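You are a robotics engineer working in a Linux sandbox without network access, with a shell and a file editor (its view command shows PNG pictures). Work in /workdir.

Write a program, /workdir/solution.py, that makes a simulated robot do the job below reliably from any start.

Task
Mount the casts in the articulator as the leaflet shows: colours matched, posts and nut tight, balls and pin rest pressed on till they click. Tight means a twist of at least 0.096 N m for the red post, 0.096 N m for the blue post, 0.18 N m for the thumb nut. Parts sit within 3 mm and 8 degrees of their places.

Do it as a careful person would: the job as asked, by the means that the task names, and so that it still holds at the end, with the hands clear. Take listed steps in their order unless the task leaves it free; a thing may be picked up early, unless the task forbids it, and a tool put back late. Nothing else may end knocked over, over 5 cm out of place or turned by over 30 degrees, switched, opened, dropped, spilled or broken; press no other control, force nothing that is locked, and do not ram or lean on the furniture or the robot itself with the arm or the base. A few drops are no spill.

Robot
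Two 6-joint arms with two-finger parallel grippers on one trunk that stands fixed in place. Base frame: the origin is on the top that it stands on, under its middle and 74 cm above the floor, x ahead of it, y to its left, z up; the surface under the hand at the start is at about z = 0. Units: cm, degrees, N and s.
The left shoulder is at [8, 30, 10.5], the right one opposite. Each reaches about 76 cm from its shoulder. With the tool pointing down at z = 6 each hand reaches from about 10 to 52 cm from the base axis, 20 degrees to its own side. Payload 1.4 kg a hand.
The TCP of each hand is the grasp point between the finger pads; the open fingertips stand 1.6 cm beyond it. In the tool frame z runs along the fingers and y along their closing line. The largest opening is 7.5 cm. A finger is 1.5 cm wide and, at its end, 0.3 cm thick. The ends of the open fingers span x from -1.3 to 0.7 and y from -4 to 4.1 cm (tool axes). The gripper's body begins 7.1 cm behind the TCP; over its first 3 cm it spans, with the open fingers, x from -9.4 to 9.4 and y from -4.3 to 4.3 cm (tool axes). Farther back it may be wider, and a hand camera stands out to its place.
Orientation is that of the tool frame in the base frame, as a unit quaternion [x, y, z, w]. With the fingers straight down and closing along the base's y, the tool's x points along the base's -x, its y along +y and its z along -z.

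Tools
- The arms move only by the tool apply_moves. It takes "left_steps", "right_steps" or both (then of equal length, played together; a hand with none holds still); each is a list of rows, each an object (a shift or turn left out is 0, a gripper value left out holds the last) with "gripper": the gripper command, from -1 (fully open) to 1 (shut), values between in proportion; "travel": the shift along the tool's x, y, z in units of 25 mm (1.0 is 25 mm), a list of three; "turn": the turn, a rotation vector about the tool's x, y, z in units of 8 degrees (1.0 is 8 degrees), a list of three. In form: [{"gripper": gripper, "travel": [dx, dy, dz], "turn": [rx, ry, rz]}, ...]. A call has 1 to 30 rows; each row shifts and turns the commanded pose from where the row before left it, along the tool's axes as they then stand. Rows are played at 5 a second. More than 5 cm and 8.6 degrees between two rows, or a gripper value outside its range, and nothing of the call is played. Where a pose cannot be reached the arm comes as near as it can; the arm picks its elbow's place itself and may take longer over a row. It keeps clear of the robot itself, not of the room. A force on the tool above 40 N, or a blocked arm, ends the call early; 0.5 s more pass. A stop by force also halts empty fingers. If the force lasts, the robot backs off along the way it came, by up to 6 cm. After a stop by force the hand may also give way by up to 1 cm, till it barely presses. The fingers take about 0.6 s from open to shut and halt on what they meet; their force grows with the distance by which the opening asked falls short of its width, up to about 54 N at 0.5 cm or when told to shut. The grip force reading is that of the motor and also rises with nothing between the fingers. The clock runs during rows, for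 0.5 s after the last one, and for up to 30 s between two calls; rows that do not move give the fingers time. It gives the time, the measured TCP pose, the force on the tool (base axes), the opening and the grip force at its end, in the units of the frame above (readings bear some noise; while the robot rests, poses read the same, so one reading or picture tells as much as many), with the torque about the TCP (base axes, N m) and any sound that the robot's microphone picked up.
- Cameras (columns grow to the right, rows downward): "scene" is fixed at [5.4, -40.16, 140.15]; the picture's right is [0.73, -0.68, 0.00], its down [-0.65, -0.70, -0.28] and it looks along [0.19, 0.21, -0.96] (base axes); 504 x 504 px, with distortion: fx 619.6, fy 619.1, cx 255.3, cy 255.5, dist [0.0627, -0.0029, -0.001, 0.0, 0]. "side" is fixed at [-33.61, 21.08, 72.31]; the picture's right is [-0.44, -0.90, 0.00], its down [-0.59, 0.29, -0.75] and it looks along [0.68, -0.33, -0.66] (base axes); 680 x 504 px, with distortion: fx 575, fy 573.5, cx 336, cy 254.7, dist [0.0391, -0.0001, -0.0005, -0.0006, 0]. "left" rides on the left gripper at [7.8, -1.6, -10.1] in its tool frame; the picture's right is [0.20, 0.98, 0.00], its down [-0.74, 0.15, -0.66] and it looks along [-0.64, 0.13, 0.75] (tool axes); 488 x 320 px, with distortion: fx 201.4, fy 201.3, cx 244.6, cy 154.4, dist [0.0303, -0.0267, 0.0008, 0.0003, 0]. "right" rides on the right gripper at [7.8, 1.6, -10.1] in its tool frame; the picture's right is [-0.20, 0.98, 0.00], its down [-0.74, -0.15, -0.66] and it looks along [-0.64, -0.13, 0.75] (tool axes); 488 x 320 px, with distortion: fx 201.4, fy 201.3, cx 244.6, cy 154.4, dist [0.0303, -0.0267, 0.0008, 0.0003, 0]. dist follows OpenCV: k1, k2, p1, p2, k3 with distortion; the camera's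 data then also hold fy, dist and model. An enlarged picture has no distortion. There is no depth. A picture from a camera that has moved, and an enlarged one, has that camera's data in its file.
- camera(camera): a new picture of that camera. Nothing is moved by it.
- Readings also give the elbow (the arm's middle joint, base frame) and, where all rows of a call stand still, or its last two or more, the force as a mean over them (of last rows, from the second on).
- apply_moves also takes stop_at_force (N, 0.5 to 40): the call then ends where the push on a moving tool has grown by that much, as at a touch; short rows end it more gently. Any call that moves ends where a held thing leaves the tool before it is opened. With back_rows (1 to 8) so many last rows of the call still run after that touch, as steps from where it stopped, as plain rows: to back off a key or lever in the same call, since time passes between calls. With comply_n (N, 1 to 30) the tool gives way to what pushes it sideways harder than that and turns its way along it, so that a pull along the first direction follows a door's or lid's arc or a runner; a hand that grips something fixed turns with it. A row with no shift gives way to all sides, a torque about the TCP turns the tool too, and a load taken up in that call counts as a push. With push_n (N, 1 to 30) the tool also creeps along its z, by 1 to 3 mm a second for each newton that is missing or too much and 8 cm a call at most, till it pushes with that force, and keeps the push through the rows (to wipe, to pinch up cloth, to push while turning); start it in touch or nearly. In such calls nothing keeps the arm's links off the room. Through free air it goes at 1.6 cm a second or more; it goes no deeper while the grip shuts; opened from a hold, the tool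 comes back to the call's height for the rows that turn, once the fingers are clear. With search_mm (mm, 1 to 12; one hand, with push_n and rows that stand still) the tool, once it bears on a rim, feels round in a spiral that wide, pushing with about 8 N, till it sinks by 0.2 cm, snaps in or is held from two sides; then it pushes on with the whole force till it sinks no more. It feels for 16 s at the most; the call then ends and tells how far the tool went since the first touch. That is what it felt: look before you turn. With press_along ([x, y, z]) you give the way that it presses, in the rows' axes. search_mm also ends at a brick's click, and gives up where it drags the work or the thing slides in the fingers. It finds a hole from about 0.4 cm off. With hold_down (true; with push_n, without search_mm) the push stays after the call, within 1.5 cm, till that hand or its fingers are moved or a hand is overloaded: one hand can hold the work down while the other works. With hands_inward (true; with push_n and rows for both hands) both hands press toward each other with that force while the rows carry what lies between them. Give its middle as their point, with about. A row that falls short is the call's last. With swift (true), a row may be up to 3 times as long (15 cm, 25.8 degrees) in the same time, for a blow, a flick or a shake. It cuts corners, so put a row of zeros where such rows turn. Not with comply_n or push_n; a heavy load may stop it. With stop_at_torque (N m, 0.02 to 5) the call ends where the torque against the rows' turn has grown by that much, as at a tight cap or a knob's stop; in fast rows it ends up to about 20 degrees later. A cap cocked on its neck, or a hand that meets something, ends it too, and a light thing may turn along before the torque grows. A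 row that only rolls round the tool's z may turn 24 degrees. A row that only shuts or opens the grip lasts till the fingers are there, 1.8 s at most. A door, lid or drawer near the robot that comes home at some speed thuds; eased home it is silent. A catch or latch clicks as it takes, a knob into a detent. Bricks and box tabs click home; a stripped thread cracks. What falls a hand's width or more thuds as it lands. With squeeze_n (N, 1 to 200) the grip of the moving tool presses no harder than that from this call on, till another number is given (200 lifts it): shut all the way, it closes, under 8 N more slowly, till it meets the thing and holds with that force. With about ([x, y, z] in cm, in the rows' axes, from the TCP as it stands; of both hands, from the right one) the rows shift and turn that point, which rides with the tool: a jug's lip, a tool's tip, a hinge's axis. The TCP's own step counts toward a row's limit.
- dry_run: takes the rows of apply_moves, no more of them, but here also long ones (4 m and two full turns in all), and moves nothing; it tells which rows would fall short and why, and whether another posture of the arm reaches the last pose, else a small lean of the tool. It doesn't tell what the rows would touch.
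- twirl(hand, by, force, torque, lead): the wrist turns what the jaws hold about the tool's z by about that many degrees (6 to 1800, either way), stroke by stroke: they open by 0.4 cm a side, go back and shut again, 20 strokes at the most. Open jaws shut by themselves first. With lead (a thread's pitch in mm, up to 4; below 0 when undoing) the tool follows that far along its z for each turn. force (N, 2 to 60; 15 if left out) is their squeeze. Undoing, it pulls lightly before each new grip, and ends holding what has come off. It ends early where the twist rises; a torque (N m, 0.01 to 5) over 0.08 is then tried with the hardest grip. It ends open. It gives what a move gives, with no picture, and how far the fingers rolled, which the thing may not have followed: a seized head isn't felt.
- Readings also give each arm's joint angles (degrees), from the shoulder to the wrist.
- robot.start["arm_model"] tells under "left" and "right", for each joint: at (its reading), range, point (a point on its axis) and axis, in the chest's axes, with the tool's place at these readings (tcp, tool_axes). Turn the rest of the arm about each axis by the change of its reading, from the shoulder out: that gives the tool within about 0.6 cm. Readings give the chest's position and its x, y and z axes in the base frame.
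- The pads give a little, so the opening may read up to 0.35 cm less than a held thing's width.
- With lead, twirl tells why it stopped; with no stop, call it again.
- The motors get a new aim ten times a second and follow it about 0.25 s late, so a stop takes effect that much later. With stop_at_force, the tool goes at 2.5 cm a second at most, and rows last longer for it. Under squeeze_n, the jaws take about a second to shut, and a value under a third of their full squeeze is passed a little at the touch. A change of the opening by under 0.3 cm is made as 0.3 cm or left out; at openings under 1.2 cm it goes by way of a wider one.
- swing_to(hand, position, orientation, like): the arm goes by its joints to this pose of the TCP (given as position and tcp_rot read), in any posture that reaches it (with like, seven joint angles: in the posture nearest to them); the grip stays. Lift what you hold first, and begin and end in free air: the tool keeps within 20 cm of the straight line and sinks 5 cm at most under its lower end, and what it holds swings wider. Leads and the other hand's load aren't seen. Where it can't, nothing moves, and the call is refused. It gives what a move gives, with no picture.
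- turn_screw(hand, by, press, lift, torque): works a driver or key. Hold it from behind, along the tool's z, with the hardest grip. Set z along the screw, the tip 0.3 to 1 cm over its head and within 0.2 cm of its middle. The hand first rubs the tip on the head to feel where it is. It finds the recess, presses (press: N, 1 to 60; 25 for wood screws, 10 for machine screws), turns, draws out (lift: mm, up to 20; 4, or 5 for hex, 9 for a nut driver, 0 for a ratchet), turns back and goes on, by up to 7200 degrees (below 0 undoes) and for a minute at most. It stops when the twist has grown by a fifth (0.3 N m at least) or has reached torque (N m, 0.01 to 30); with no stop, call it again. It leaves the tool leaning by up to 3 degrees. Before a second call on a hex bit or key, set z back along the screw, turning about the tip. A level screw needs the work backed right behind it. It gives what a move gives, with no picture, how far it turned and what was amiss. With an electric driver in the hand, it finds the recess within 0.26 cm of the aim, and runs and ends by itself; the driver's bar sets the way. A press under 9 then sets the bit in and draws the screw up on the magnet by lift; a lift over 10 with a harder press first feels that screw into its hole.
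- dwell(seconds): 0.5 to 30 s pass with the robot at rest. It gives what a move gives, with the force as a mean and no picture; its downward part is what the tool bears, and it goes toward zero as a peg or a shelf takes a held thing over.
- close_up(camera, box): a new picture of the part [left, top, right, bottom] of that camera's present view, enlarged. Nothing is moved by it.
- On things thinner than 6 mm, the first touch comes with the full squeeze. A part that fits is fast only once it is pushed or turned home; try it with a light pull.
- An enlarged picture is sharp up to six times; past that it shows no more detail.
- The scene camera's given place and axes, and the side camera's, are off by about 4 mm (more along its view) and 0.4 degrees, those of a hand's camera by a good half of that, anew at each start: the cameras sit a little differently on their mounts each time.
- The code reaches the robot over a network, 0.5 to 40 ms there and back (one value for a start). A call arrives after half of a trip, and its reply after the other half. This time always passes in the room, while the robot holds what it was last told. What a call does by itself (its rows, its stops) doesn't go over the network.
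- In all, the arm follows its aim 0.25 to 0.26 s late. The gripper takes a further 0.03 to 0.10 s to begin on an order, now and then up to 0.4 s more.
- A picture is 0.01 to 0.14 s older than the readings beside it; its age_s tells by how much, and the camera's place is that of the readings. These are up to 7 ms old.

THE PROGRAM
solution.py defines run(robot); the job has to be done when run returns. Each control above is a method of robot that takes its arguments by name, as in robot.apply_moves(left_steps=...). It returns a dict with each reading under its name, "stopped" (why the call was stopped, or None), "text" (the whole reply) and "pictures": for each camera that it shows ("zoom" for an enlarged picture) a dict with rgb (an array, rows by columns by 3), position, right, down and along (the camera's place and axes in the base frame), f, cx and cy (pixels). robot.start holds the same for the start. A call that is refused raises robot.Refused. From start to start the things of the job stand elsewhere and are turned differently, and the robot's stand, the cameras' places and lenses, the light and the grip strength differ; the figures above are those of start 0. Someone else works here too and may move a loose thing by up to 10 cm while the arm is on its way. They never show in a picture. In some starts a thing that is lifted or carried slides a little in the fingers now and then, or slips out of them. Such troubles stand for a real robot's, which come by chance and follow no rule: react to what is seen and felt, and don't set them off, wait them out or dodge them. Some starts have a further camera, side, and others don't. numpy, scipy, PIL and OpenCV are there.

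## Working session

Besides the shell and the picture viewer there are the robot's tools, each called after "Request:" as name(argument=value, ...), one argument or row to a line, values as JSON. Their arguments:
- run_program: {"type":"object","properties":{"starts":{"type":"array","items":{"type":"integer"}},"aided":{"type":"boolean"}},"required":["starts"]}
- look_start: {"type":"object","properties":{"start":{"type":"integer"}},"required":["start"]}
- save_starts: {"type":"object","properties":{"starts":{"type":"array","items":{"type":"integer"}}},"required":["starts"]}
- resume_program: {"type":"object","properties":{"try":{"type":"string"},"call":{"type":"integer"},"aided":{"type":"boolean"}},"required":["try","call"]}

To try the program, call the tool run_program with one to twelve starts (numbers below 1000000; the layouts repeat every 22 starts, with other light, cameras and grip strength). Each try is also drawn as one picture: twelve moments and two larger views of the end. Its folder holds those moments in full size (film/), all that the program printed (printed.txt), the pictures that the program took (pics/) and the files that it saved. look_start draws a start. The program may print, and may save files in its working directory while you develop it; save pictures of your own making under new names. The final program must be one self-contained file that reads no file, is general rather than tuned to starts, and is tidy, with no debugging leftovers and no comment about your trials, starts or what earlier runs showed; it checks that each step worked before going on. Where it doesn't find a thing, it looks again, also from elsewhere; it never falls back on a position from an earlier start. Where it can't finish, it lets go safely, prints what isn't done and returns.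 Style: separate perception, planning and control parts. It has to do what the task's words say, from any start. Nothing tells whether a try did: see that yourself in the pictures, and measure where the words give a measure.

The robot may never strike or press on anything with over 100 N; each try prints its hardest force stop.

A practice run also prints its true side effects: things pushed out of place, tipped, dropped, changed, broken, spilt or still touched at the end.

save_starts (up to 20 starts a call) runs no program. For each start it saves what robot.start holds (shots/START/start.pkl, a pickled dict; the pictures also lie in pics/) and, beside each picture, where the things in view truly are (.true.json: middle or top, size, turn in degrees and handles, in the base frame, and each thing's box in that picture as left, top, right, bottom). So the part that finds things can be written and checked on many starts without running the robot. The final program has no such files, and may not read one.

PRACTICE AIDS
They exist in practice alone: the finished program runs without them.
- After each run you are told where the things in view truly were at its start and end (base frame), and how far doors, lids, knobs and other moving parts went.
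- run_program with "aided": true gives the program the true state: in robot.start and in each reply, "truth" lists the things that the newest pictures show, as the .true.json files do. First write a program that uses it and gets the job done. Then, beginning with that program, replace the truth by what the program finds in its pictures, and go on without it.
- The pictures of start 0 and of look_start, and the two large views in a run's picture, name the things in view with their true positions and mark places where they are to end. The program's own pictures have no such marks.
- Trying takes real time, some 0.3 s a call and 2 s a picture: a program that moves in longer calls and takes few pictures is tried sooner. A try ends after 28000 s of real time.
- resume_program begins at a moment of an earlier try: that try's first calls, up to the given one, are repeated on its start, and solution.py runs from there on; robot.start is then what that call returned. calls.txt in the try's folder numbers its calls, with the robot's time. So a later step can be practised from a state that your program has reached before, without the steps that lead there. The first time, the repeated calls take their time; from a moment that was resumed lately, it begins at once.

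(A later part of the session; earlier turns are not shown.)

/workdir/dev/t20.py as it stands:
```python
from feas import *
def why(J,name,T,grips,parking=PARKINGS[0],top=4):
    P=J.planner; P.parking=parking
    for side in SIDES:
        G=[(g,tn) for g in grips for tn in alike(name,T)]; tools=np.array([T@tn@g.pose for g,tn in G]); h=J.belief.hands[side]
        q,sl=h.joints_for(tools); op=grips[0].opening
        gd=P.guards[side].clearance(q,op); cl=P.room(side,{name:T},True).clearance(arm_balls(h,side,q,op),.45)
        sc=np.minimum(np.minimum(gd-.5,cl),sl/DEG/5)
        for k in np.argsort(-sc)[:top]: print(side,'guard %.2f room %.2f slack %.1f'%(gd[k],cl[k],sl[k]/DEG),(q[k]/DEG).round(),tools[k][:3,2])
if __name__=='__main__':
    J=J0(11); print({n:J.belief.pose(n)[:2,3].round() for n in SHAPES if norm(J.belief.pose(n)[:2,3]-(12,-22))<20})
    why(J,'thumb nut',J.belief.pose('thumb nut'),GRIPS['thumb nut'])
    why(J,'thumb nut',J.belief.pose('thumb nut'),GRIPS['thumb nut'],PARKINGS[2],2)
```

View /workdir/pics/m1.png

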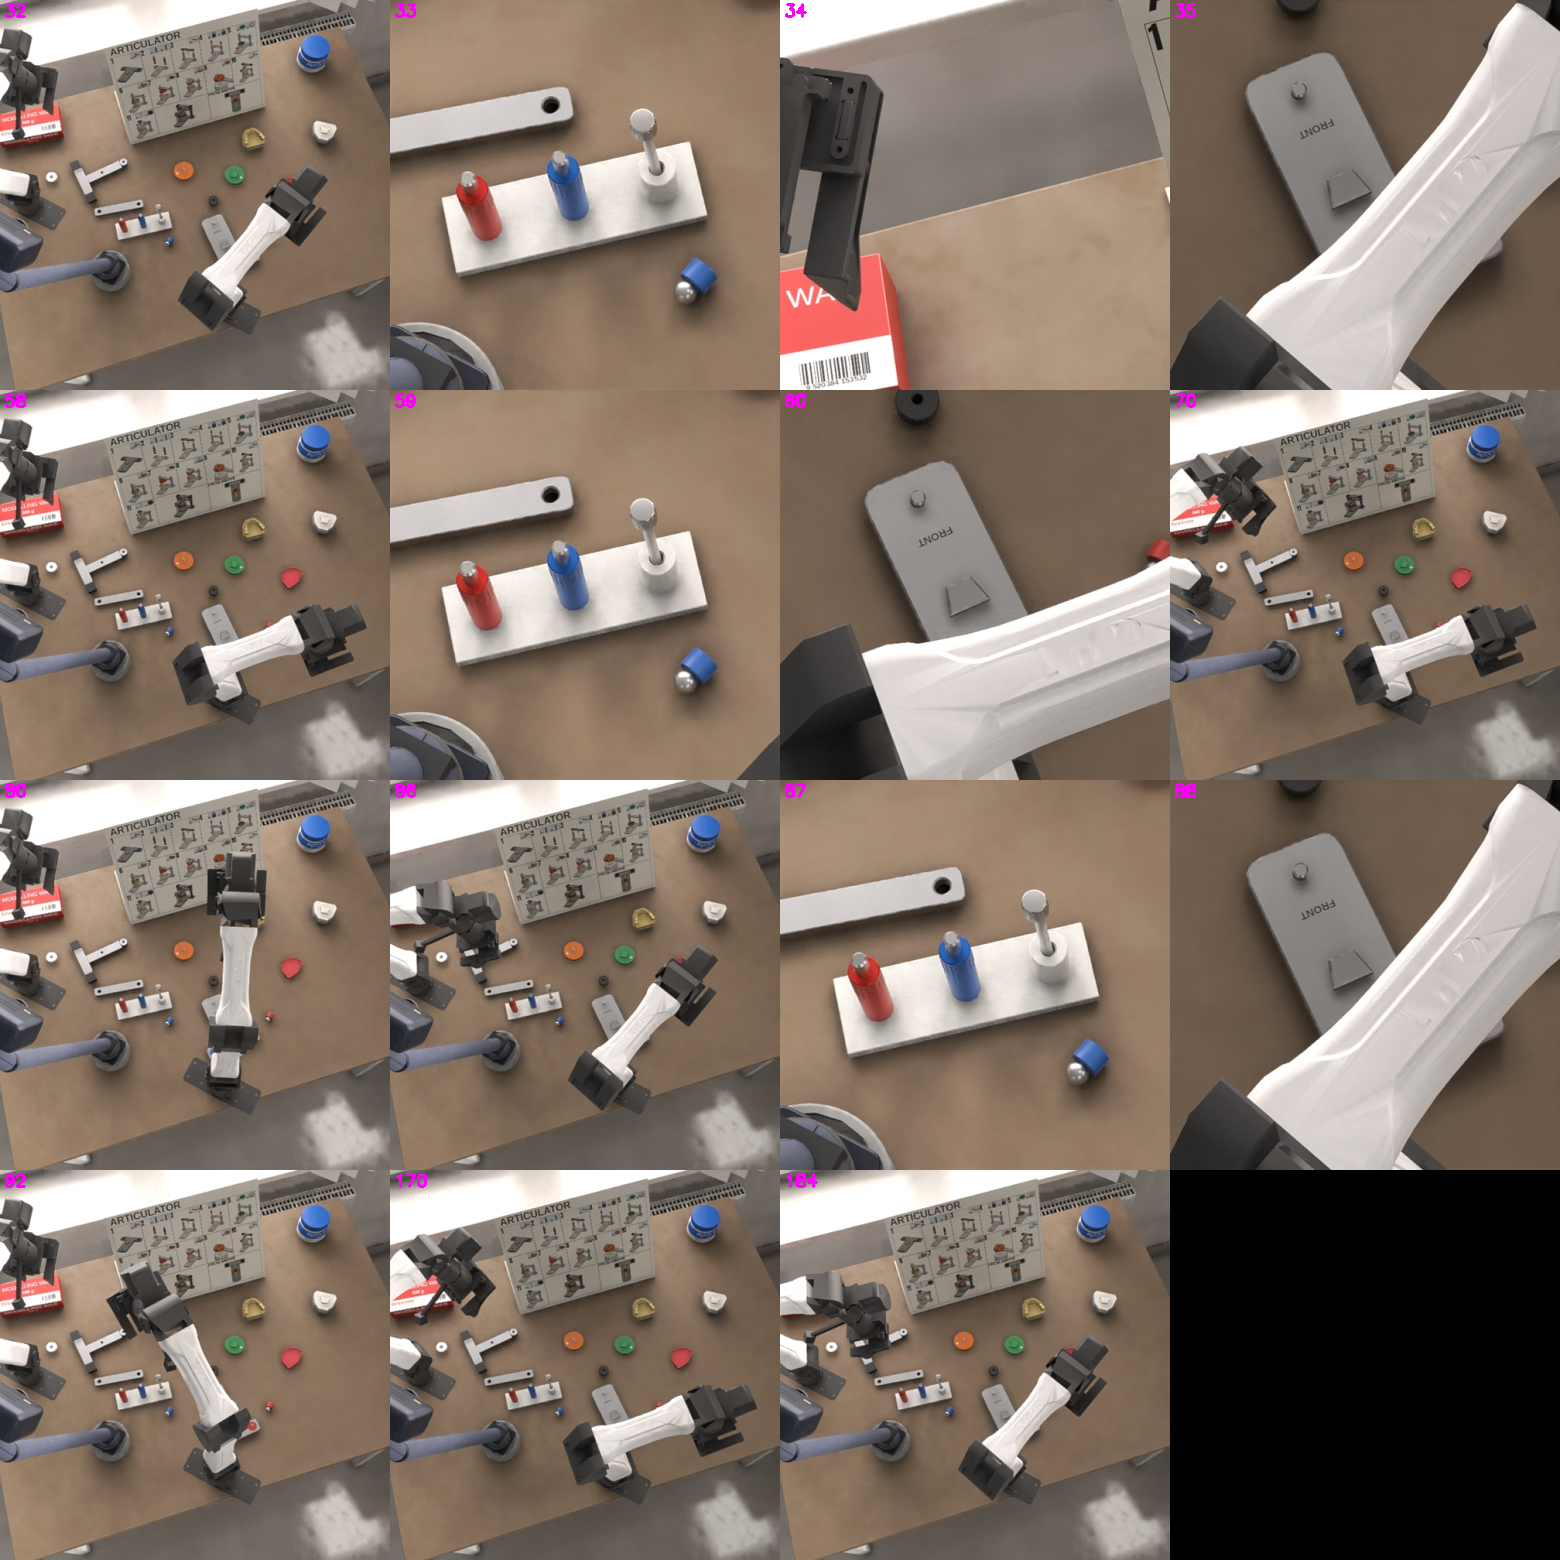

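```bash
cd /workdir && cat src/f_planner.py
```

```text
# ======================================================================================
# Planning: grips and moves
# ======================================================================================

PAD = np.array([(x, 0, z) for z in np.arange(1.55, -1.6, -0.1)
                for x in np.arange(0.55, max(-1.5, 0.9 * z - 1.95), -0.1)])


@dataclass
class Grip:
    """A pose of the tool in a part's frame, the part's width between the pads, and a penalty.

    With a skew the hand comes turned about the upright, and the closing fingers turn the part.
    They also level it, as they always close along a level line.
    """
    pose: np.ndarray
    width: float
    cost: float = 0.0
    spare: float = 1.3
    skew: float = 0.0

    @property
    def opening(self):
        return min(self.width + self.spare, FULL_OPENING)

    def on(self, T):
        """Where the tool goes for this grip on a part at the pose T."""
        tool = T @ self.pose
        levelling = turn_onto(tool[:3, 1], unit(tool[:3, 1] * (1, 1, 0)))
        return turned(tool, rot(self.skew * Z) @ levelling, tool[:3, 3])


def grips_at(centre, heights, width, yaws=(0,), tilts=range(-50, 51, 10), cost=0.0):
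    """Grips whose pads close on an upright line of a part, between two heights.

    At yaw 0 they close along the part's y. A tilt turns the tool about its closing line.
    """
    out = []
    for tilt in tilts:
        lean = DOWN @ rot(tilt * DEG * Y)
        pad = PAD @ lean.T
        lift = heights[0] - pad[:, 2].min()
        ahead = -pad[pad[:, 2] + lift < heights[1] + 0.01, 0].mean() if tilt else 0.0
        out += [Grip(flat_pose(*centre, yaw * DEG) @ pose((ahead, 0, lift), lean), width, cost) for yaw in yaws]
    return out


def side_grips(heights, width):
    """Grips on a round part that lies on its side, with the fingertips just clear of the table."""
    out = []
    for tilt in (45, 50, 55, 60, 70, 80, 90, 100, 110, 120, 130, 135):
        for side in (1, -1):
            lean = DOWN @ rot(side * tilt * DEG * Y)
            pad = PAD @ lean.T
            ahead = -side * (width / 2 - 0.2 - (-side * pad[:, 0]).max())
            touching = pad[np.abs(pad[:, 0] + ahead) < 0.1, 2]
            lift = max(np.mean(heights) - touching.mean(), (heights[0] - pad[:, 2].min()) if tilt < 90 else -np.inf)
            out.append(Grip(pose((ahead, 0, lift), lean), width, 0.3 if side > 0 else 0.8))
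    return out


def end_grips(length):
    """Grips on both ends of a short round part that lies on its side."""
    lying = pose(length / 2 * Z, np.array([-Y, Z, -X]).T)
    return [Grip(lying @ grip.pose, length, 1.0) for grip in grips_at((0, 0), (-0.65, 0.5), length, both_ways(0))]


def tip_presses(centre, radius):
    """Poses in which the nearly shut fingertips bear on a ball, or with radius 0 on a flat top."""
    out = []
    for tilt in range(-20, 21, 5):
        lean = DOWN @ rot(tilt * DEG * Y)
        tip = (-0.5 * np.sign(tilt) * (radius == 0), 0, 1.55 + 0.9 * radius)
        out.append(Grip(pose(centre - lean @ tip, lean), 0.0, abs(tilt) / 10, 0.6))
    return out


def both_ways(*yaws):
    return [yaw + half for yaw in yaws for half in (0, 180)]


def cast_grips(heights):
    return grips_at((0, 0), heights, 5.6, both_ways(0)) + grips_at((0, 1.4), heights, 6.65, both_ways(90), cost=0.5)


def outline_grips(outline, heights):
    """Grips across a flat part, at all the yaws at which its two farthest ends lie opposite each other."""
    out = []
    for yaw in range(0, 360, 10):
        turn = rot(yaw * DEG * Z)[:2, :2]
        seen = outline @ turn
        ends = np.array([np.average(seen, 0, np.exp(side * seen[:, 1] / 0.1)) for side in (1, -1)])
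        offset, width = np.ptp(ends, axis=0)
        if offset < 1.3:
            out += grips_at(turn @ ends.mean(0), heights, width, [yaw], cost=0.5 + offset)
    return out


ANY_YAW = range(0, 360, 15)
GRIPS = {
    "base": grips_at((0, 0.5), (0.5, 1.5), 6.4, both_ways(90))
    + grips_at((0, -4), (0.5, 1.5), 6.4, both_ways(90), cost=0.5),
    "red post": grips_at((0, 0), (4.2, 6.7), 1.8, tilts=range(-70, 71, 10)) + side_grips((4.2, 6.7), 1.8),
    "beam": grips_at((0, 0), (0.15, 1.0), 2.2),
    "red ball": grips_at((0, 0), (0.25, 1.3), 1.8) + side_grips((0.15, 1.3), 1.8),
    "green plate": grips_at((0, 0), (0.2, 1.0), 5.6, ANY_YAW),
    "pin rest": grips_at((0, 0), (0.25, 1.2), 3.0),
    "lower cast": cast_grips((0.9, 2.3)),
    "wax bite": grips_at((0, -0.2), (0.15, 1.0), 5.1, both_ways(0))
    + grips_at((0, 1.0), (0.15, 1.0), 6.6, both_ways(90), cost=0.5),
    "upper cast": cast_grips((2.0, 3.7)),
    "upper arm": grips_at((0, 2.6), (0.45, 1.2), 2.4, both_ways(90)),
    "incisal pin": grips_at((0, 0), (10.0, 11.6), 1.4, tilts=range(-35, 16, 5))
    + grips_at((0, 0), (10.0, 11.6), 1.4, tilts=(-60, -50, -40, 30, 40, 50), cost=4) + side_grips((10.0, 11.6), 1.4),
    "thumb nut": grips_at((0, 0), (0.3, 1.6), 2.8),
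}
GRIPS.update({"blue post": GRIPS["red post"], "blue ball": GRIPS["red ball"], "orange plate": GRIPS["green plate"]})
OFF_CENTRE_GRIPS = {
    "red ball": end_grips(2.58),
    "blue ball": end_grips(2.58),
    "upper arm": [g for x in (-2.7, 2.7) for g in grips_at((x, 5.78), (0.45, 1.2), 2.4, both_ways(0))],
    "beam": [g for x in (-3.5, 3.5) for g in grips_at((x, 0), (0.15, 1.0), 2.2)],
}
OUTLINE_GRIPS = {"lower cast": outline_grips(CAST, (0.9, 2.3)), "wax bite": outline_grips(BITE, (0.15, 1.0)),
                 "upper cast": outline_grips(CAST, (2.0, 3.7))}
SCREW_TILTS = 0, 5, -5, 10, -10, 20, -20, 30, -30, 40, -40, 50, -50
SCREW_GRIPS = {name: grips_at((0, 0), heights, width, tilts=SCREW_TILTS) for name, heights, width in (
    ("red post", (4.2, 6.7), 1.8), ("blue post", (4.2, 6.7), 1.8), ("thumb nut", (0.3, 1.6), 2.8))}
PRESSES = {"red ball": tip_presses(1.88 * Z, 0.7), "blue ball": tip_presses(1.88 * Z, 0.7),
           "pin rest": tip_presses(1.2 * Z, 0)}


def alike(name, T):
    """The turns about its own z that leave a part at the pose T as it is; on its side, y ends level."""
    if name not in ROUND_PARTS:
        yaws = np.array([0, np.pi][:1 + (name == "beam")])
    elif lies(T):
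        yaws = np.arctan2(T[2, 1], T[2, 0]) + np.array([0, np.pi])
    else:
        yaws = np.array(ANY_YAW) * DEG - yaw_of(T)
    return pose(rotation=rot(yaws[:, None] * Z))


def all_grips(name, T):
    """Every grip on a part at the pose T, also those that only serve to shift it."""
    skews = range(-30, 31, 10) if lies(T) or name not in ROUND_PARTS else [0]
    return OUTLINE_GRIPS.get(name) or [
        replace(g, pose=turn @ g.pose, skew=skew * DEG, spare=g.spare + abs(skew) / 20, cost=g.cost + abs(skew) / 10)
        for turn in alike(name, T) for g in GRIPS[name] + OFF_CENTRE_GRIPS.get(name, []) for skew in skews]


def solid_box(solid, margin):
    """The centre, half sizes and corner radius of a box around a solid."""
    halves = np.ptp(solid.corners, axis=0) / 2
    corners = np.abs(solid.corners - solid.centre)[:, :2]
    rounding = max(r for r in np.linspace(0, halves[:2].min(), 9)
                   if norm(np.maximum(corners - halves[:2] + r, 0)).max() < r + 0.06)
    return solid.centre, halves + margin, rounding + margin


def box_balls(centre, halves, rounding):
    radius = max(halves.min(), 0.6)
    inner = np.maximum(halves - radius, 0)
    places = np.array(list(itertools.product(*(np.linspace(-h, h, int(np.ceil(h / radius)) + 1) for h in inner))))
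    flat = np.maximum(np.abs(places[:, :2]) - halves[:2] + rounding, 0)
    excess = np.maximum(norm(flat) - max(rounding - radius, 0), 0) * (rounding > radius)
    places[:, :2] -= np.sign(places[:, :2]) * unit(flat) * excess[:, None]
    return np.c_[centre + places, np.full(len(places), radius)]


BOXES = {name: [solid_box(s, 0.4 * (name in SCENERY)) for s in shape.solids] for name, shape in SHAPES.items()}
BALLS = {name: np.vstack([box_balls(*box) for box in boxes]) for name, boxes in BOXES.items() if name not in SCENERY}


PARKINGS = np.array([(swing, -22, 106, 75, 90, 0) for swing in (-15, -30, -45)] + [(-60, 15, 80, 60, 90, 0)]) * DEG
RAISED, STRETCHED = np.array([(-15, -22, 84, 75, 90, 0), (-15, 3, 60, 75, 90, 0)]) * DEG
CAUTIONS = 0.6, 0.1, -0.4
RELAY_COST = 3.0
MAST_BOXES = [(MAST_POSE @ pose(45 * Z), (2.6, 2.6, 45), 2.6),
              (pose(), (5.3, 5.3, 5), 5.3), (pose(), (4.3, 4.3, 11), 4.3)]
SIGHT_LINE = np.linspace((7.8, 0, -10, 0), (3.8, 0, -2.5, 0), 6)


@dataclass
class Leg:
    """One carry: the hand, its grip, the pose to put the part in, and whether that is its seat."""
    side: str
    grip: Grip
    goal: np.ndarray
    cost: float
    last: bool = False


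class Planner:
    """Finds postures, routes and grips that keep clear of everything that is known."""

    def __init__(self, belief, finder):
        self.belief, self.finder, self.working = belief, finder, None
        self.passed = np.vstack([arm_balls(hand, side, joints, FULL_OPENING)
                                 for side, hand in belief.hands.items() for joints in (hand.joints, PARKINGS[0])])
        self.guards = {side: Guard(hand.chain, side) for side, hand in belief.hands.items()}
        self.caution, self.parking = CAUTIONS[0], PARKINGS[0]
        self.restless, self.random = 0.0, np.random.default_rng(0)

    def somehow(self, *plans):
        """What one of these ways of planning finds, as cautiously and with the idle arm as little aside as will do."""
        for self.caution, plan, self.parking in itertools.product(CAUTIONS, plans, PARKINGS):
            found = plan()
            if found is not None:
                return found
        self.caution, self.parking = CAUTIONS[0], PARKINGS[0]
        return None

    def overhang(self, side, joints):
        """How far an arm sticks out beyond the table and where it has been; there is no telling what stands there."""
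        known = Area(np.vstack([self.finder.table.corners, self.passed[:, :3]]))
        return -known.depth(arm_balls(self.belief.hands[side], side, joints, FULL_OPENING)).min(-1)

    def keeps_in(self, side, joints):
        return self.overhang(side, joints) < 2

    def parked(self, side):
        return self.parking if self.keeps_in(side, self.parking) else PARKINGS[0]

    def held(self, side):
        return [n for n in SHAPES if self.belief.root(n) == side]

    def load(self, side):
        """Balls that fill what a hand holds, in tool axes."""
        loads = [placed_balls(self.belief.frames[n].pose, BALLS[n]) for n in self.held(side)]
        return np.vstack(loads) if loads else None

    def room(self, side, moved=None, parked=False):
        """What one arm has to keep clear of, now or once the other is parked; moved gives some things other poses."""
        known = self.belief.known(SHAPES)
        poses = {n: self.belief.pose(n) for n in known if self.belief.root(n) is None} | (moved or {})
        haunted = [(n, self.belief.pose(on) @ T) for (n, on), (T, _) in self.finder.haunts.items() if n not in known]
        boxes = [(T @ pose(centre), halves, rounding) for n, T in [*poses.items(), *haunted] if T is not None
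                 for centre, halves, rounding in BOXES[n]]
        for other, hand in self.belief.hands.items():
            boxes += [(T @ pose(hand.chain.foot), (3.7, 10.1, 6.7), 0.1) for T in (np.eye(4), hand.footing)]
            if other != side:
                boxes.append((pose(hand.chain.foot + (0, 0, 7)), (5.5, 5.5, 8), 5.5))
                balls = arm_balls(hand, other, self.parked(other) if parked else hand.joints, FULL_OPENING)
                boxes += [(pose(b[:3]), (b[3] + 4,) * 3, b[3] + 4) for b in balls[balls[:, 3] > 0.75][::2]]
        return Room(boxes + MAST_BOXES)

    def clearance(self, side, room, joints, opening, load=None, table=0.0):
        balls = arm_balls(self.belief.hands[side], side, joints, opening, load)
        balls[..., :LINK_BALLS, 3] += 0.4 + self.caution
        guard = self.guards[side].clearance(joints, opening) - self.caution
        return np.minimum(room.clearance(balls, table), guard)

    def route(self, side, goal, opening):
        """Postures that lead the arm, with what it holds, to the posture goal."""
        hand, room, load = self.belief.hands[side], self.room(side), self.load(side)
        if self.clearance(side, room, goal[None], opening, load)[0] < -0.5:
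            raise Trouble(f"something is in the {side} arm's way")

        def draw(random):
            for reach in (0.15, 0.3, 0.5, 0.9, 1.3):
                low, high = np.minimum(hand.joints, goal) - reach, np.maximum(hand.joints, goal) + reach
                yield from hand.chain.within(random.uniform(low, high, (60, 6)), 3 * DEG)

        def anywhere(joints):
            return self.clearance(side, room, joints, opening, load)

        def over_table(joints):
            return np.minimum(anywhere(joints), 2.5 + allowed - self.overhang(side, joints))

        allowed = max(self.overhang(side, np.array([hand.joints, goal])).max() + 0.5, 2)
        for clearance, margin in itertools.product((over_table, anywhere), (2.5, 1.2)):
            route = find_route(hand.joints, goal, clearance, draw, margin)
            if route is not None:
                return np.array(route)
        raise Trouble(f"the {side} arm finds no free way")

    def eased(self, side, T):
        """The posture for a pose, with the tool leaning outward as far as the wrist needs it."""
        hand = self.belief.hands[side]
        axis = unit(np.cross(T[:3, 3] - hand.chain.foot, Z))
        joints, slack = hand.joints_for(np.array([turned(T, rot(a * DEG * axis), T[:3, 3]) for a in range(0, 50, 3)]))
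        return joints[np.argmax(slack >= min(slack.max(), 2 * DEG))] if slack.max() > 0 else None

    def over(self, side, T, height, opening):
        """A posture well over a pose; where the arm is not free there, a lower one, down to just over this height."""
        room, load = self.room(side), self.load(side)
        for more, needed in ((2.5, 0), (1.5, 0), (0.8, -0.5), (0.2, -0.5)):
            joints = self.eased(side, shifted(T, (height + more) * Z))
            if joints is not None and self.clearance(side, room, joints[None], opening, load)[0] > needed:
                break
        return joints

    def tool_costs(self, side, tools, openings, room, lift):
        """How bad each pose of the tool is for a hand that comes to it from above; inf where it won't do."""
        hand = self.belief.hands[side]
        costs = np.full(len(tools), np.inf)
        use = np.flatnonzero(tools[:, 2, 2] < -0.2)
        if not len(use):
            return costs
        ways = [hand.joints_for(shifted(tools[use], height * Z)) for height in (0, lift)]
        slack = np.min([s for _, s in ways], 0)
        for opening in np.unique(openings[use][slack > 1.5 * DEG]):
            pick = np.flatnonzero((slack > 1.5 * DEG) & (openings[use] == opening))
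            low, high = (q[pick] for q, _ in ways)
            free = self.clearance(side, room, low, opening, table=0.45)
            for share in (0.5, 1):
                still, lifted = free > 0.15, low + share * (high - low)
                if still.any():
                    free[still] = np.minimum(free[still], self.clearance(side, room, lifted[still], opening))
            hidden = 2 * (1.2 - room.clearance(placed_balls(tools[use[pick]], SIGHT_LINE), np.inf)).clip(0, 1.5)
            risk = 0.5 / free.clip(0.1) + 6 * DEG / slack[pick] + 0.6 * self.overhang(side, low).clip(0)
            costs[use[pick]] = np.where(free > 0.15, risk + hidden, np.inf)
        return costs + np.arccos(-tools[:, 2, 2].clip(-1, 1)) / (40 * DEG)

    def grip_costs(self, side, name, grips, T, lift, among=None):
        """For each grip on a part at the pose T: how bad it is, and the best turn of it about the part."""
        turns = alike(name, T)
        among = np.arange(len(grips)) if among is None else np.flatnonzero(among)
        tools = T @ turns @ np.array([grips[k].pose for k in among])[:, None]
        openings = np.repeat([grips[k].opening for k in among], len(turns))
        costs = np.full((len(grips), len(turns)), np.inf)
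        room = self.room(side, {name: T}, parked=True)
        costs[among] = self.tool_costs(side, tools.reshape(-1, 4, 4), openings, room, lift).reshape(len(among), -1)
        costs += self.restless * self.random.random(costs.shape[0])[:, None]
        return costs.min(1) + [g.cost / 2 for g in grips], turns[costs.argmin(1)]

    def viewpoint(self, side, target, roll, distance=10):
        """A free posture from which a hand's camera sees a point, with the tool rolled by that much."""
        hand, room = self.belief.hands[side], self.room(side, parked=True)
        outward = np.arctan2(*(target - hand.chain.foot)[1::-1])
        for away, lean in itertools.product(distance + np.array([0, 4, 8, 14, 20]), (10, 20, 30, 0, 40, 50, -10)):
            R = rot(outward * Z) @ rot(-lean * DEG * Y) @ DOWN @ rot(roll * DEG * Z)
            joints, slack = hand.joints_for(pose(target - R @ (4.9 - 0.29 * away, 0, away), R))
            free = slack > 3 * DEG and self.clearance(side, room, joints[None], FULL_OPENING)[0] > 4
            if free and self.keeps_in(side, joints):
                return joints
        return None

    def aside(self, side, joints, opening):
        """A free posture like this one, but with the camera swung round the tool for a second view."""
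        hand = self.belief.hands[side]
        rolls = np.outer(np.array([55, 45, 35]) * DEG, [1, -1]).ravel() * np.sign(hand.joints[5] - joints[5] + 1e-6)
        postures = joints + np.outer(rolls, np.eye(6)[5])
        free = self.clearance(side, self.room(side), postures, opening, self.load(side))
        fine = (free > 1.2) & (hand.chain.slack(postures) > 1.5 * DEG)
        return postures[fine.argmax()] if fine.any() else None

    def approach(self, name, grips):
        """The hand and the grip that come best to just over a part, or None."""
        raised = [replace(g, pose=shifted(g.pose, 0.6 * Z)) for g in grips]
        ways = {side: self.grip_costs(side, name, raised, self.belief.pose(name), 0.5) for side in SIDES}
        side = min(SIDES, key=lambda s: ways[s][0].min() + self.change_cost(s))
        costs, turns = ways[side]
        k = costs.argmin()
        return (side, replace(grips[k], pose=turns[k] @ grips[k].pose)) if np.isfinite(costs[k]) else None

    def change_cost(self, side):
        return 0.0 if side == self.working else 0.5

    def sweep(self, name, T, grips):
        """The hand, the grip and the angle of the longest clockwise stroke that turns a part at T."""
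        yaws = -np.arange(0, 720, 6) * DEG
        turns = pose(rotation=rot(yaws[:, None] * Z))
        strokes = []
        for side, grip in itertools.product(SIDES, grips):
            room = self.room(side, {name: T}, parked=True)
            costs = self.tool_costs(side, T @ turns[:60] @ grip.pose, np.full(60, grip.opening), room, 0.6)
            fine = np.tile(costs < 6, 2)
            for first in np.flatnonzero(fine[:60] & ~np.roll(fine, 1)[:60]):
                count = np.argmin(fine[first:])
                cost = costs[(first + np.arange(count)) % 60].mean() + self.change_cost(side)
                worth = min(count, 34) * (1 - 0.12 * cost)
                first, count = first + max(count - 34, 0) // 2, min(count, 34)
                strokes.append((worth, side, replace(grip, pose=turns[first] @ grip.pose), (count - 1) * 6 * DEG))
        return max(strokes, key=lambda s: s[0])[1:] if strokes else None

    def handy_rests(self, name, T, sides, near):
        """For each of a few places that these hands reach well: the free poses in which a part at T may be left."""
        spots = grid_of([(8, -45), (52, 46)], 3.0)
        spots = spots[self.finder.table.depth(spots) > 5 + SHAPES[name].radius]
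        rests = pose(level(spots, 0))[:, None] @ resting_poses(name, T)
        balls, free = placed_balls(rests.reshape(-1, 4, 4), BALLS[name]), np.inf
        awkward = 0.05 * norm(spots - near[:2]) + 0.5 * self.finder.unexplained(level(spots, 0))
        for side in sides:
            room, outward = self.room(side, {name: None}, True), spots - self.belief.hands[side].chain.foot[:2]
            free = np.minimum(free, room.clearance(balls, np.inf).reshape(len(spots), -1))
            tools = pose(level(spots, 3), rot(np.arctan2(*outward.T[::-1])[:, None] * Z) @ rot(-10 * DEG * Y) @ DOWN)
            costs = self.tool_costs(side, tools, np.full(len(spots), 5.0), room, 3)
            awkward += (np.abs(norm(outward) - 34) + costs) / len(sides)
        order = np.argsort(awkward - 2 * free.mean(1))
        order = order[np.isfinite(awkward[order]) & (free[order].max(1) > 2)]
        return [rests[k][free[k] > 2] for k in order[spread_out(spots[order], 7, 6)]]

    def transfer(self, name, T, goal, lift, drop):
        """The first leg of a part's way from T to its goal: straight there, or onto the table for a new grip."""
        grips = GRIPS[name]
        takes = {side: self.grip_costs(side, name, grips, T, lift) for side in SIDES}
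        gives = {side: self.grip_costs(side, name, grips, goal, drop) for side in SIDES}

        def leg(side, take, give, to):
            costs = take[0] + give[0]
            k = costs.argmin()
            grip = replace(grips[k], pose=take[1][k] @ grips[k].pose)
            return Leg(side, grip, to @ give[1][k] @ inverse(take[1][k]), costs[k], to is goal)

        plans = [[leg(side, takes[side], gives[side], goal)] for side in SIDES]

        def cost(plan):
            return sum(one.cost for one in plan) + RELAY_COST * (len(plan) - 1) + self.change_cost(plan[0].side)

        def least(hands):
            return takes[hands[0]][0].min() + gives[hands[1]][0].min()

        for first, second in sorted(itertools.product(SIDES, SIDES), key=least):
            good_enough = least((first, second)) + RELAY_COST + 3
            if min(map(cost, plans)) <= good_enough:
                break
            for rests in self.handy_rests(name, T, {first, second}, goal[:3, 3]):
                if min(map(cost, plans)) <= good_enough:
                    break
                for rest in rests:
                    put = self.grip_costs(first, name, grips, rest, 1.5, np.isfinite(takes[first][0]))
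                    if np.isfinite(put[0].min()):
                        again = self.grip_costs(second, name, grips, rest, 1.5, np.isfinite(gives[second][0]))
                        plans.append([leg(first, takes[first], put, rest), leg(second, again, gives[second], goal)])
        best = min(plans, key=cost)
        return best[0] if np.isfinite(cost(best)) else None

    def put_away(self, side, name, grip, fall=0.0):
        """Legs that take a part in this grip to handy places on the table, or so little over it; the best first."""
        T, room, legs = self.belief.pose(name), self.room(side, {name: None}, True), []
        for rest in itertools.chain(*self.handy_rests(name, T, [side], T[:3, 3])):
            rests = rest @ alike(name, np.eye(4))
            tools = shifted(rests @ grip.pose, fall * Z)
            costs = self.tool_costs(side, tools, np.full(len(rests), grip.opening), room, 1.5)
            costs[np.abs(tools[:, 2, 1]) > 0.14] = np.inf
            legs.append(Leg(side, grip, rests[costs.argmin()], costs.min()))
        return sorted((leg for leg in legs if np.isfinite(leg.cost)), key=lambda leg: leg.cost)

    def bring_nearer(self, name, T, goal, lift, drop):
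        """A leg that takes a part, by whatever grip reaches it, to a place from where it can go on; or None."""
        grips, own = all_grips(name, T), {name: None if name in OUTLINE_GRIPS else T}
        tools, openings = np.array([g.on(T) for g in grips]), np.array([g.opening for g in grips])
        costs = np.array([self.tool_costs(side, tools, openings, self.room(side, own, True), lift) for side in SIDES])
        costs += [g.cost + self.restless * self.random.random() for g in grips]
        best = zip(*np.unravel_index(np.argsort(costs, None)[:min(np.isfinite(costs).sum(), 3)], costs.shape))
        legs = (leg for hand, k in best for leg in self.put_away(SIDES[hand], name, grips[k])[:24:2])
        return next((leg for leg in legs if self.transfer(name, leg.goal, goal, 1.5, drop)), None)

    def room_for_posts(self):
        """Where a stud is too near an arm's foot to screw a post on: a leg that slides the base a little. Else None."""
        T, feet = self.belief.pose("base"), np.array([hand.chain.foot for hand in self.belief.hands.values()])

        def room_at(B):
            return norm(carry(B, np.array([step.seat for step in STEPS[:2]]))[:, None] - feet).min()

        if room_at(T) > 12.5:
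            return None
        middle, room = point(T, SHAPES["base"].centre), self.room("left", {"base": None}, True)
        goals = [shifted(turned(T, rot(yaw * DEG * Z), middle), shift)
                 for shift in level(np.vstack([circle(3.4)[::2], circle(2)[::5]]), 0) for yaw in range(-18, 19, 6)]
        for margin, goal in itertools.product((0.8, 0.3, -0.3), sorted(goals, key=room_at, reverse=True)[:40]):
            if room.clearance(placed_balls(between(T, goal, (0.5, 1)), BALLS["base"]), np.inf).min() > margin:
                leg = self.somehow(lambda: self.transfer("base", T, goal, 1.5, 1.5))
                if leg and leg.last:
                    return leg
        return None

    def next_leg(self, step, seat):
        task = step.name, self.belief.pose(step.name), seat, step.lift, step.entry + 0.7
        return self.somehow(lambda: self.transfer(*task), lambda: self.bring_nearer(*task))


def spread_out(spots, apart, count):
    """The numbers of the first few spots that lie this far apart."""
    out = []
    for k, spot in enumerate(spots):
        if len(out) < count and (norm(spots[out] - spot) >= apart).all():
            out.append(k)
    return out


def resting_poses(name, T):
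    """The poses in which a part that is now at T may be left on the table, with its middle over the origin."""
    yaws = np.arange(0, 360, 45) * DEG
    count = 0 if name == "incisal pin" else 1 if name in ROUND_PARTS else 4 if name == "beam" else 8
    standing = [flat_pose(0, 0, yaw) for yaw in yaws[:count]]
    may_lie = name == "incisal pin" or "ball" in name or lies(T) and name in ROUND_PARTS
    return np.array(standing + [lying_pose(name, 0, 0, yaw) for yaw in yaws if may_lie])
```

Request:
save_starts(
  starts=[282],
)

```text
shots/282: start.pkl, pics/000_scene.true.json, pics/000_right.true.json, pics/000_left.true.json, pics/000_side.true.json
```

```bash
cd /workdir && ls dev | tr '\n' ' '; cat dev/t22.py
```

```text
__pycache__ a1.py armdata.pkl armdata.py armfit.py cal1.pkl cal2.pkl cp.py dims.json dims.py ends.py env.py env_old.py fake.py fake_old.py feas.py fing.py fing2.py fing3.py fingdata.pkl fitdims.py lg.sh lib0.py lib1.py lint.py log.txt looks mkobs.py mkobs2.py mounts.py obs.pkl padview.py pics.py plot.py rect.py scenery.pkl self1.py self2.py self3.py self4.py self5.py self6.py self_fit.pkl self_prep.pkl selfdata.py sm.sh spy.py sub.py t1.py t10.py t11.py t12.py t13.py t13_old.py t14.py t15.py t16.py t17.py t18.py t19.py t2.py t20.py t21.py t22.py t3.py t30.py t31.py t32.py t33.py t34.py t35.py t4.py t40.py t41.py t42.py t43.py t44.py t45.py t46.py t47.py t48.py t49.py t5.py t50.py t51.py t6.py t60.py t61.py t62.py t63.py t64.py t65.py t66.py t67.py t7.py t70.py t71.py t72.py t73.py t74.py t75.py t76.py t77.py t78.py t79.py t8.py t80.py t81.py t82.py t83.py t84.py t85.py t86.py t87.py t9.py t90.py t91.py t92.py t93.py t94.py t95.py tr.py trf.py view.py ws.py x0.py x1.py x2.py x3.py x4.py x5.py x6.py x7.py x8.py # NOTES (working memory)
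from t20 import *
class NoRobot: start=None
def load_cp(run,k): return restore(None,f'/workdir/runs/{run}/cp_{k}.pkl')
if __name__=='__main__':
    job=load_cp('035_start4',11); J=job.bench; b=J.belief
    for n in ('upper arm','leaflet'): T=b.pose(n); print(n,T[:3,3],yaw_of(T)/DEG)
    print([ (t['name'],t['centre'],t['yaw'],t['size']) for t in Spy.truth.values() if t['name']=='leaflet'])
    why(J,'upper arm',b.pose('upper arm'),GRIPS['upper arm']+OFF_CENTRE_GRIPS['upper arm'])
    s=STEPS[11]; print('seat'); why(J,'upper arm',J.seat(s),GRIPS['upper arm'])
    for side in SIDES: print(side,J.planner.grip_costs(side,'upper arm',GRIPS['upper arm'],J.seat(s),s.entry+.7)[0])
```

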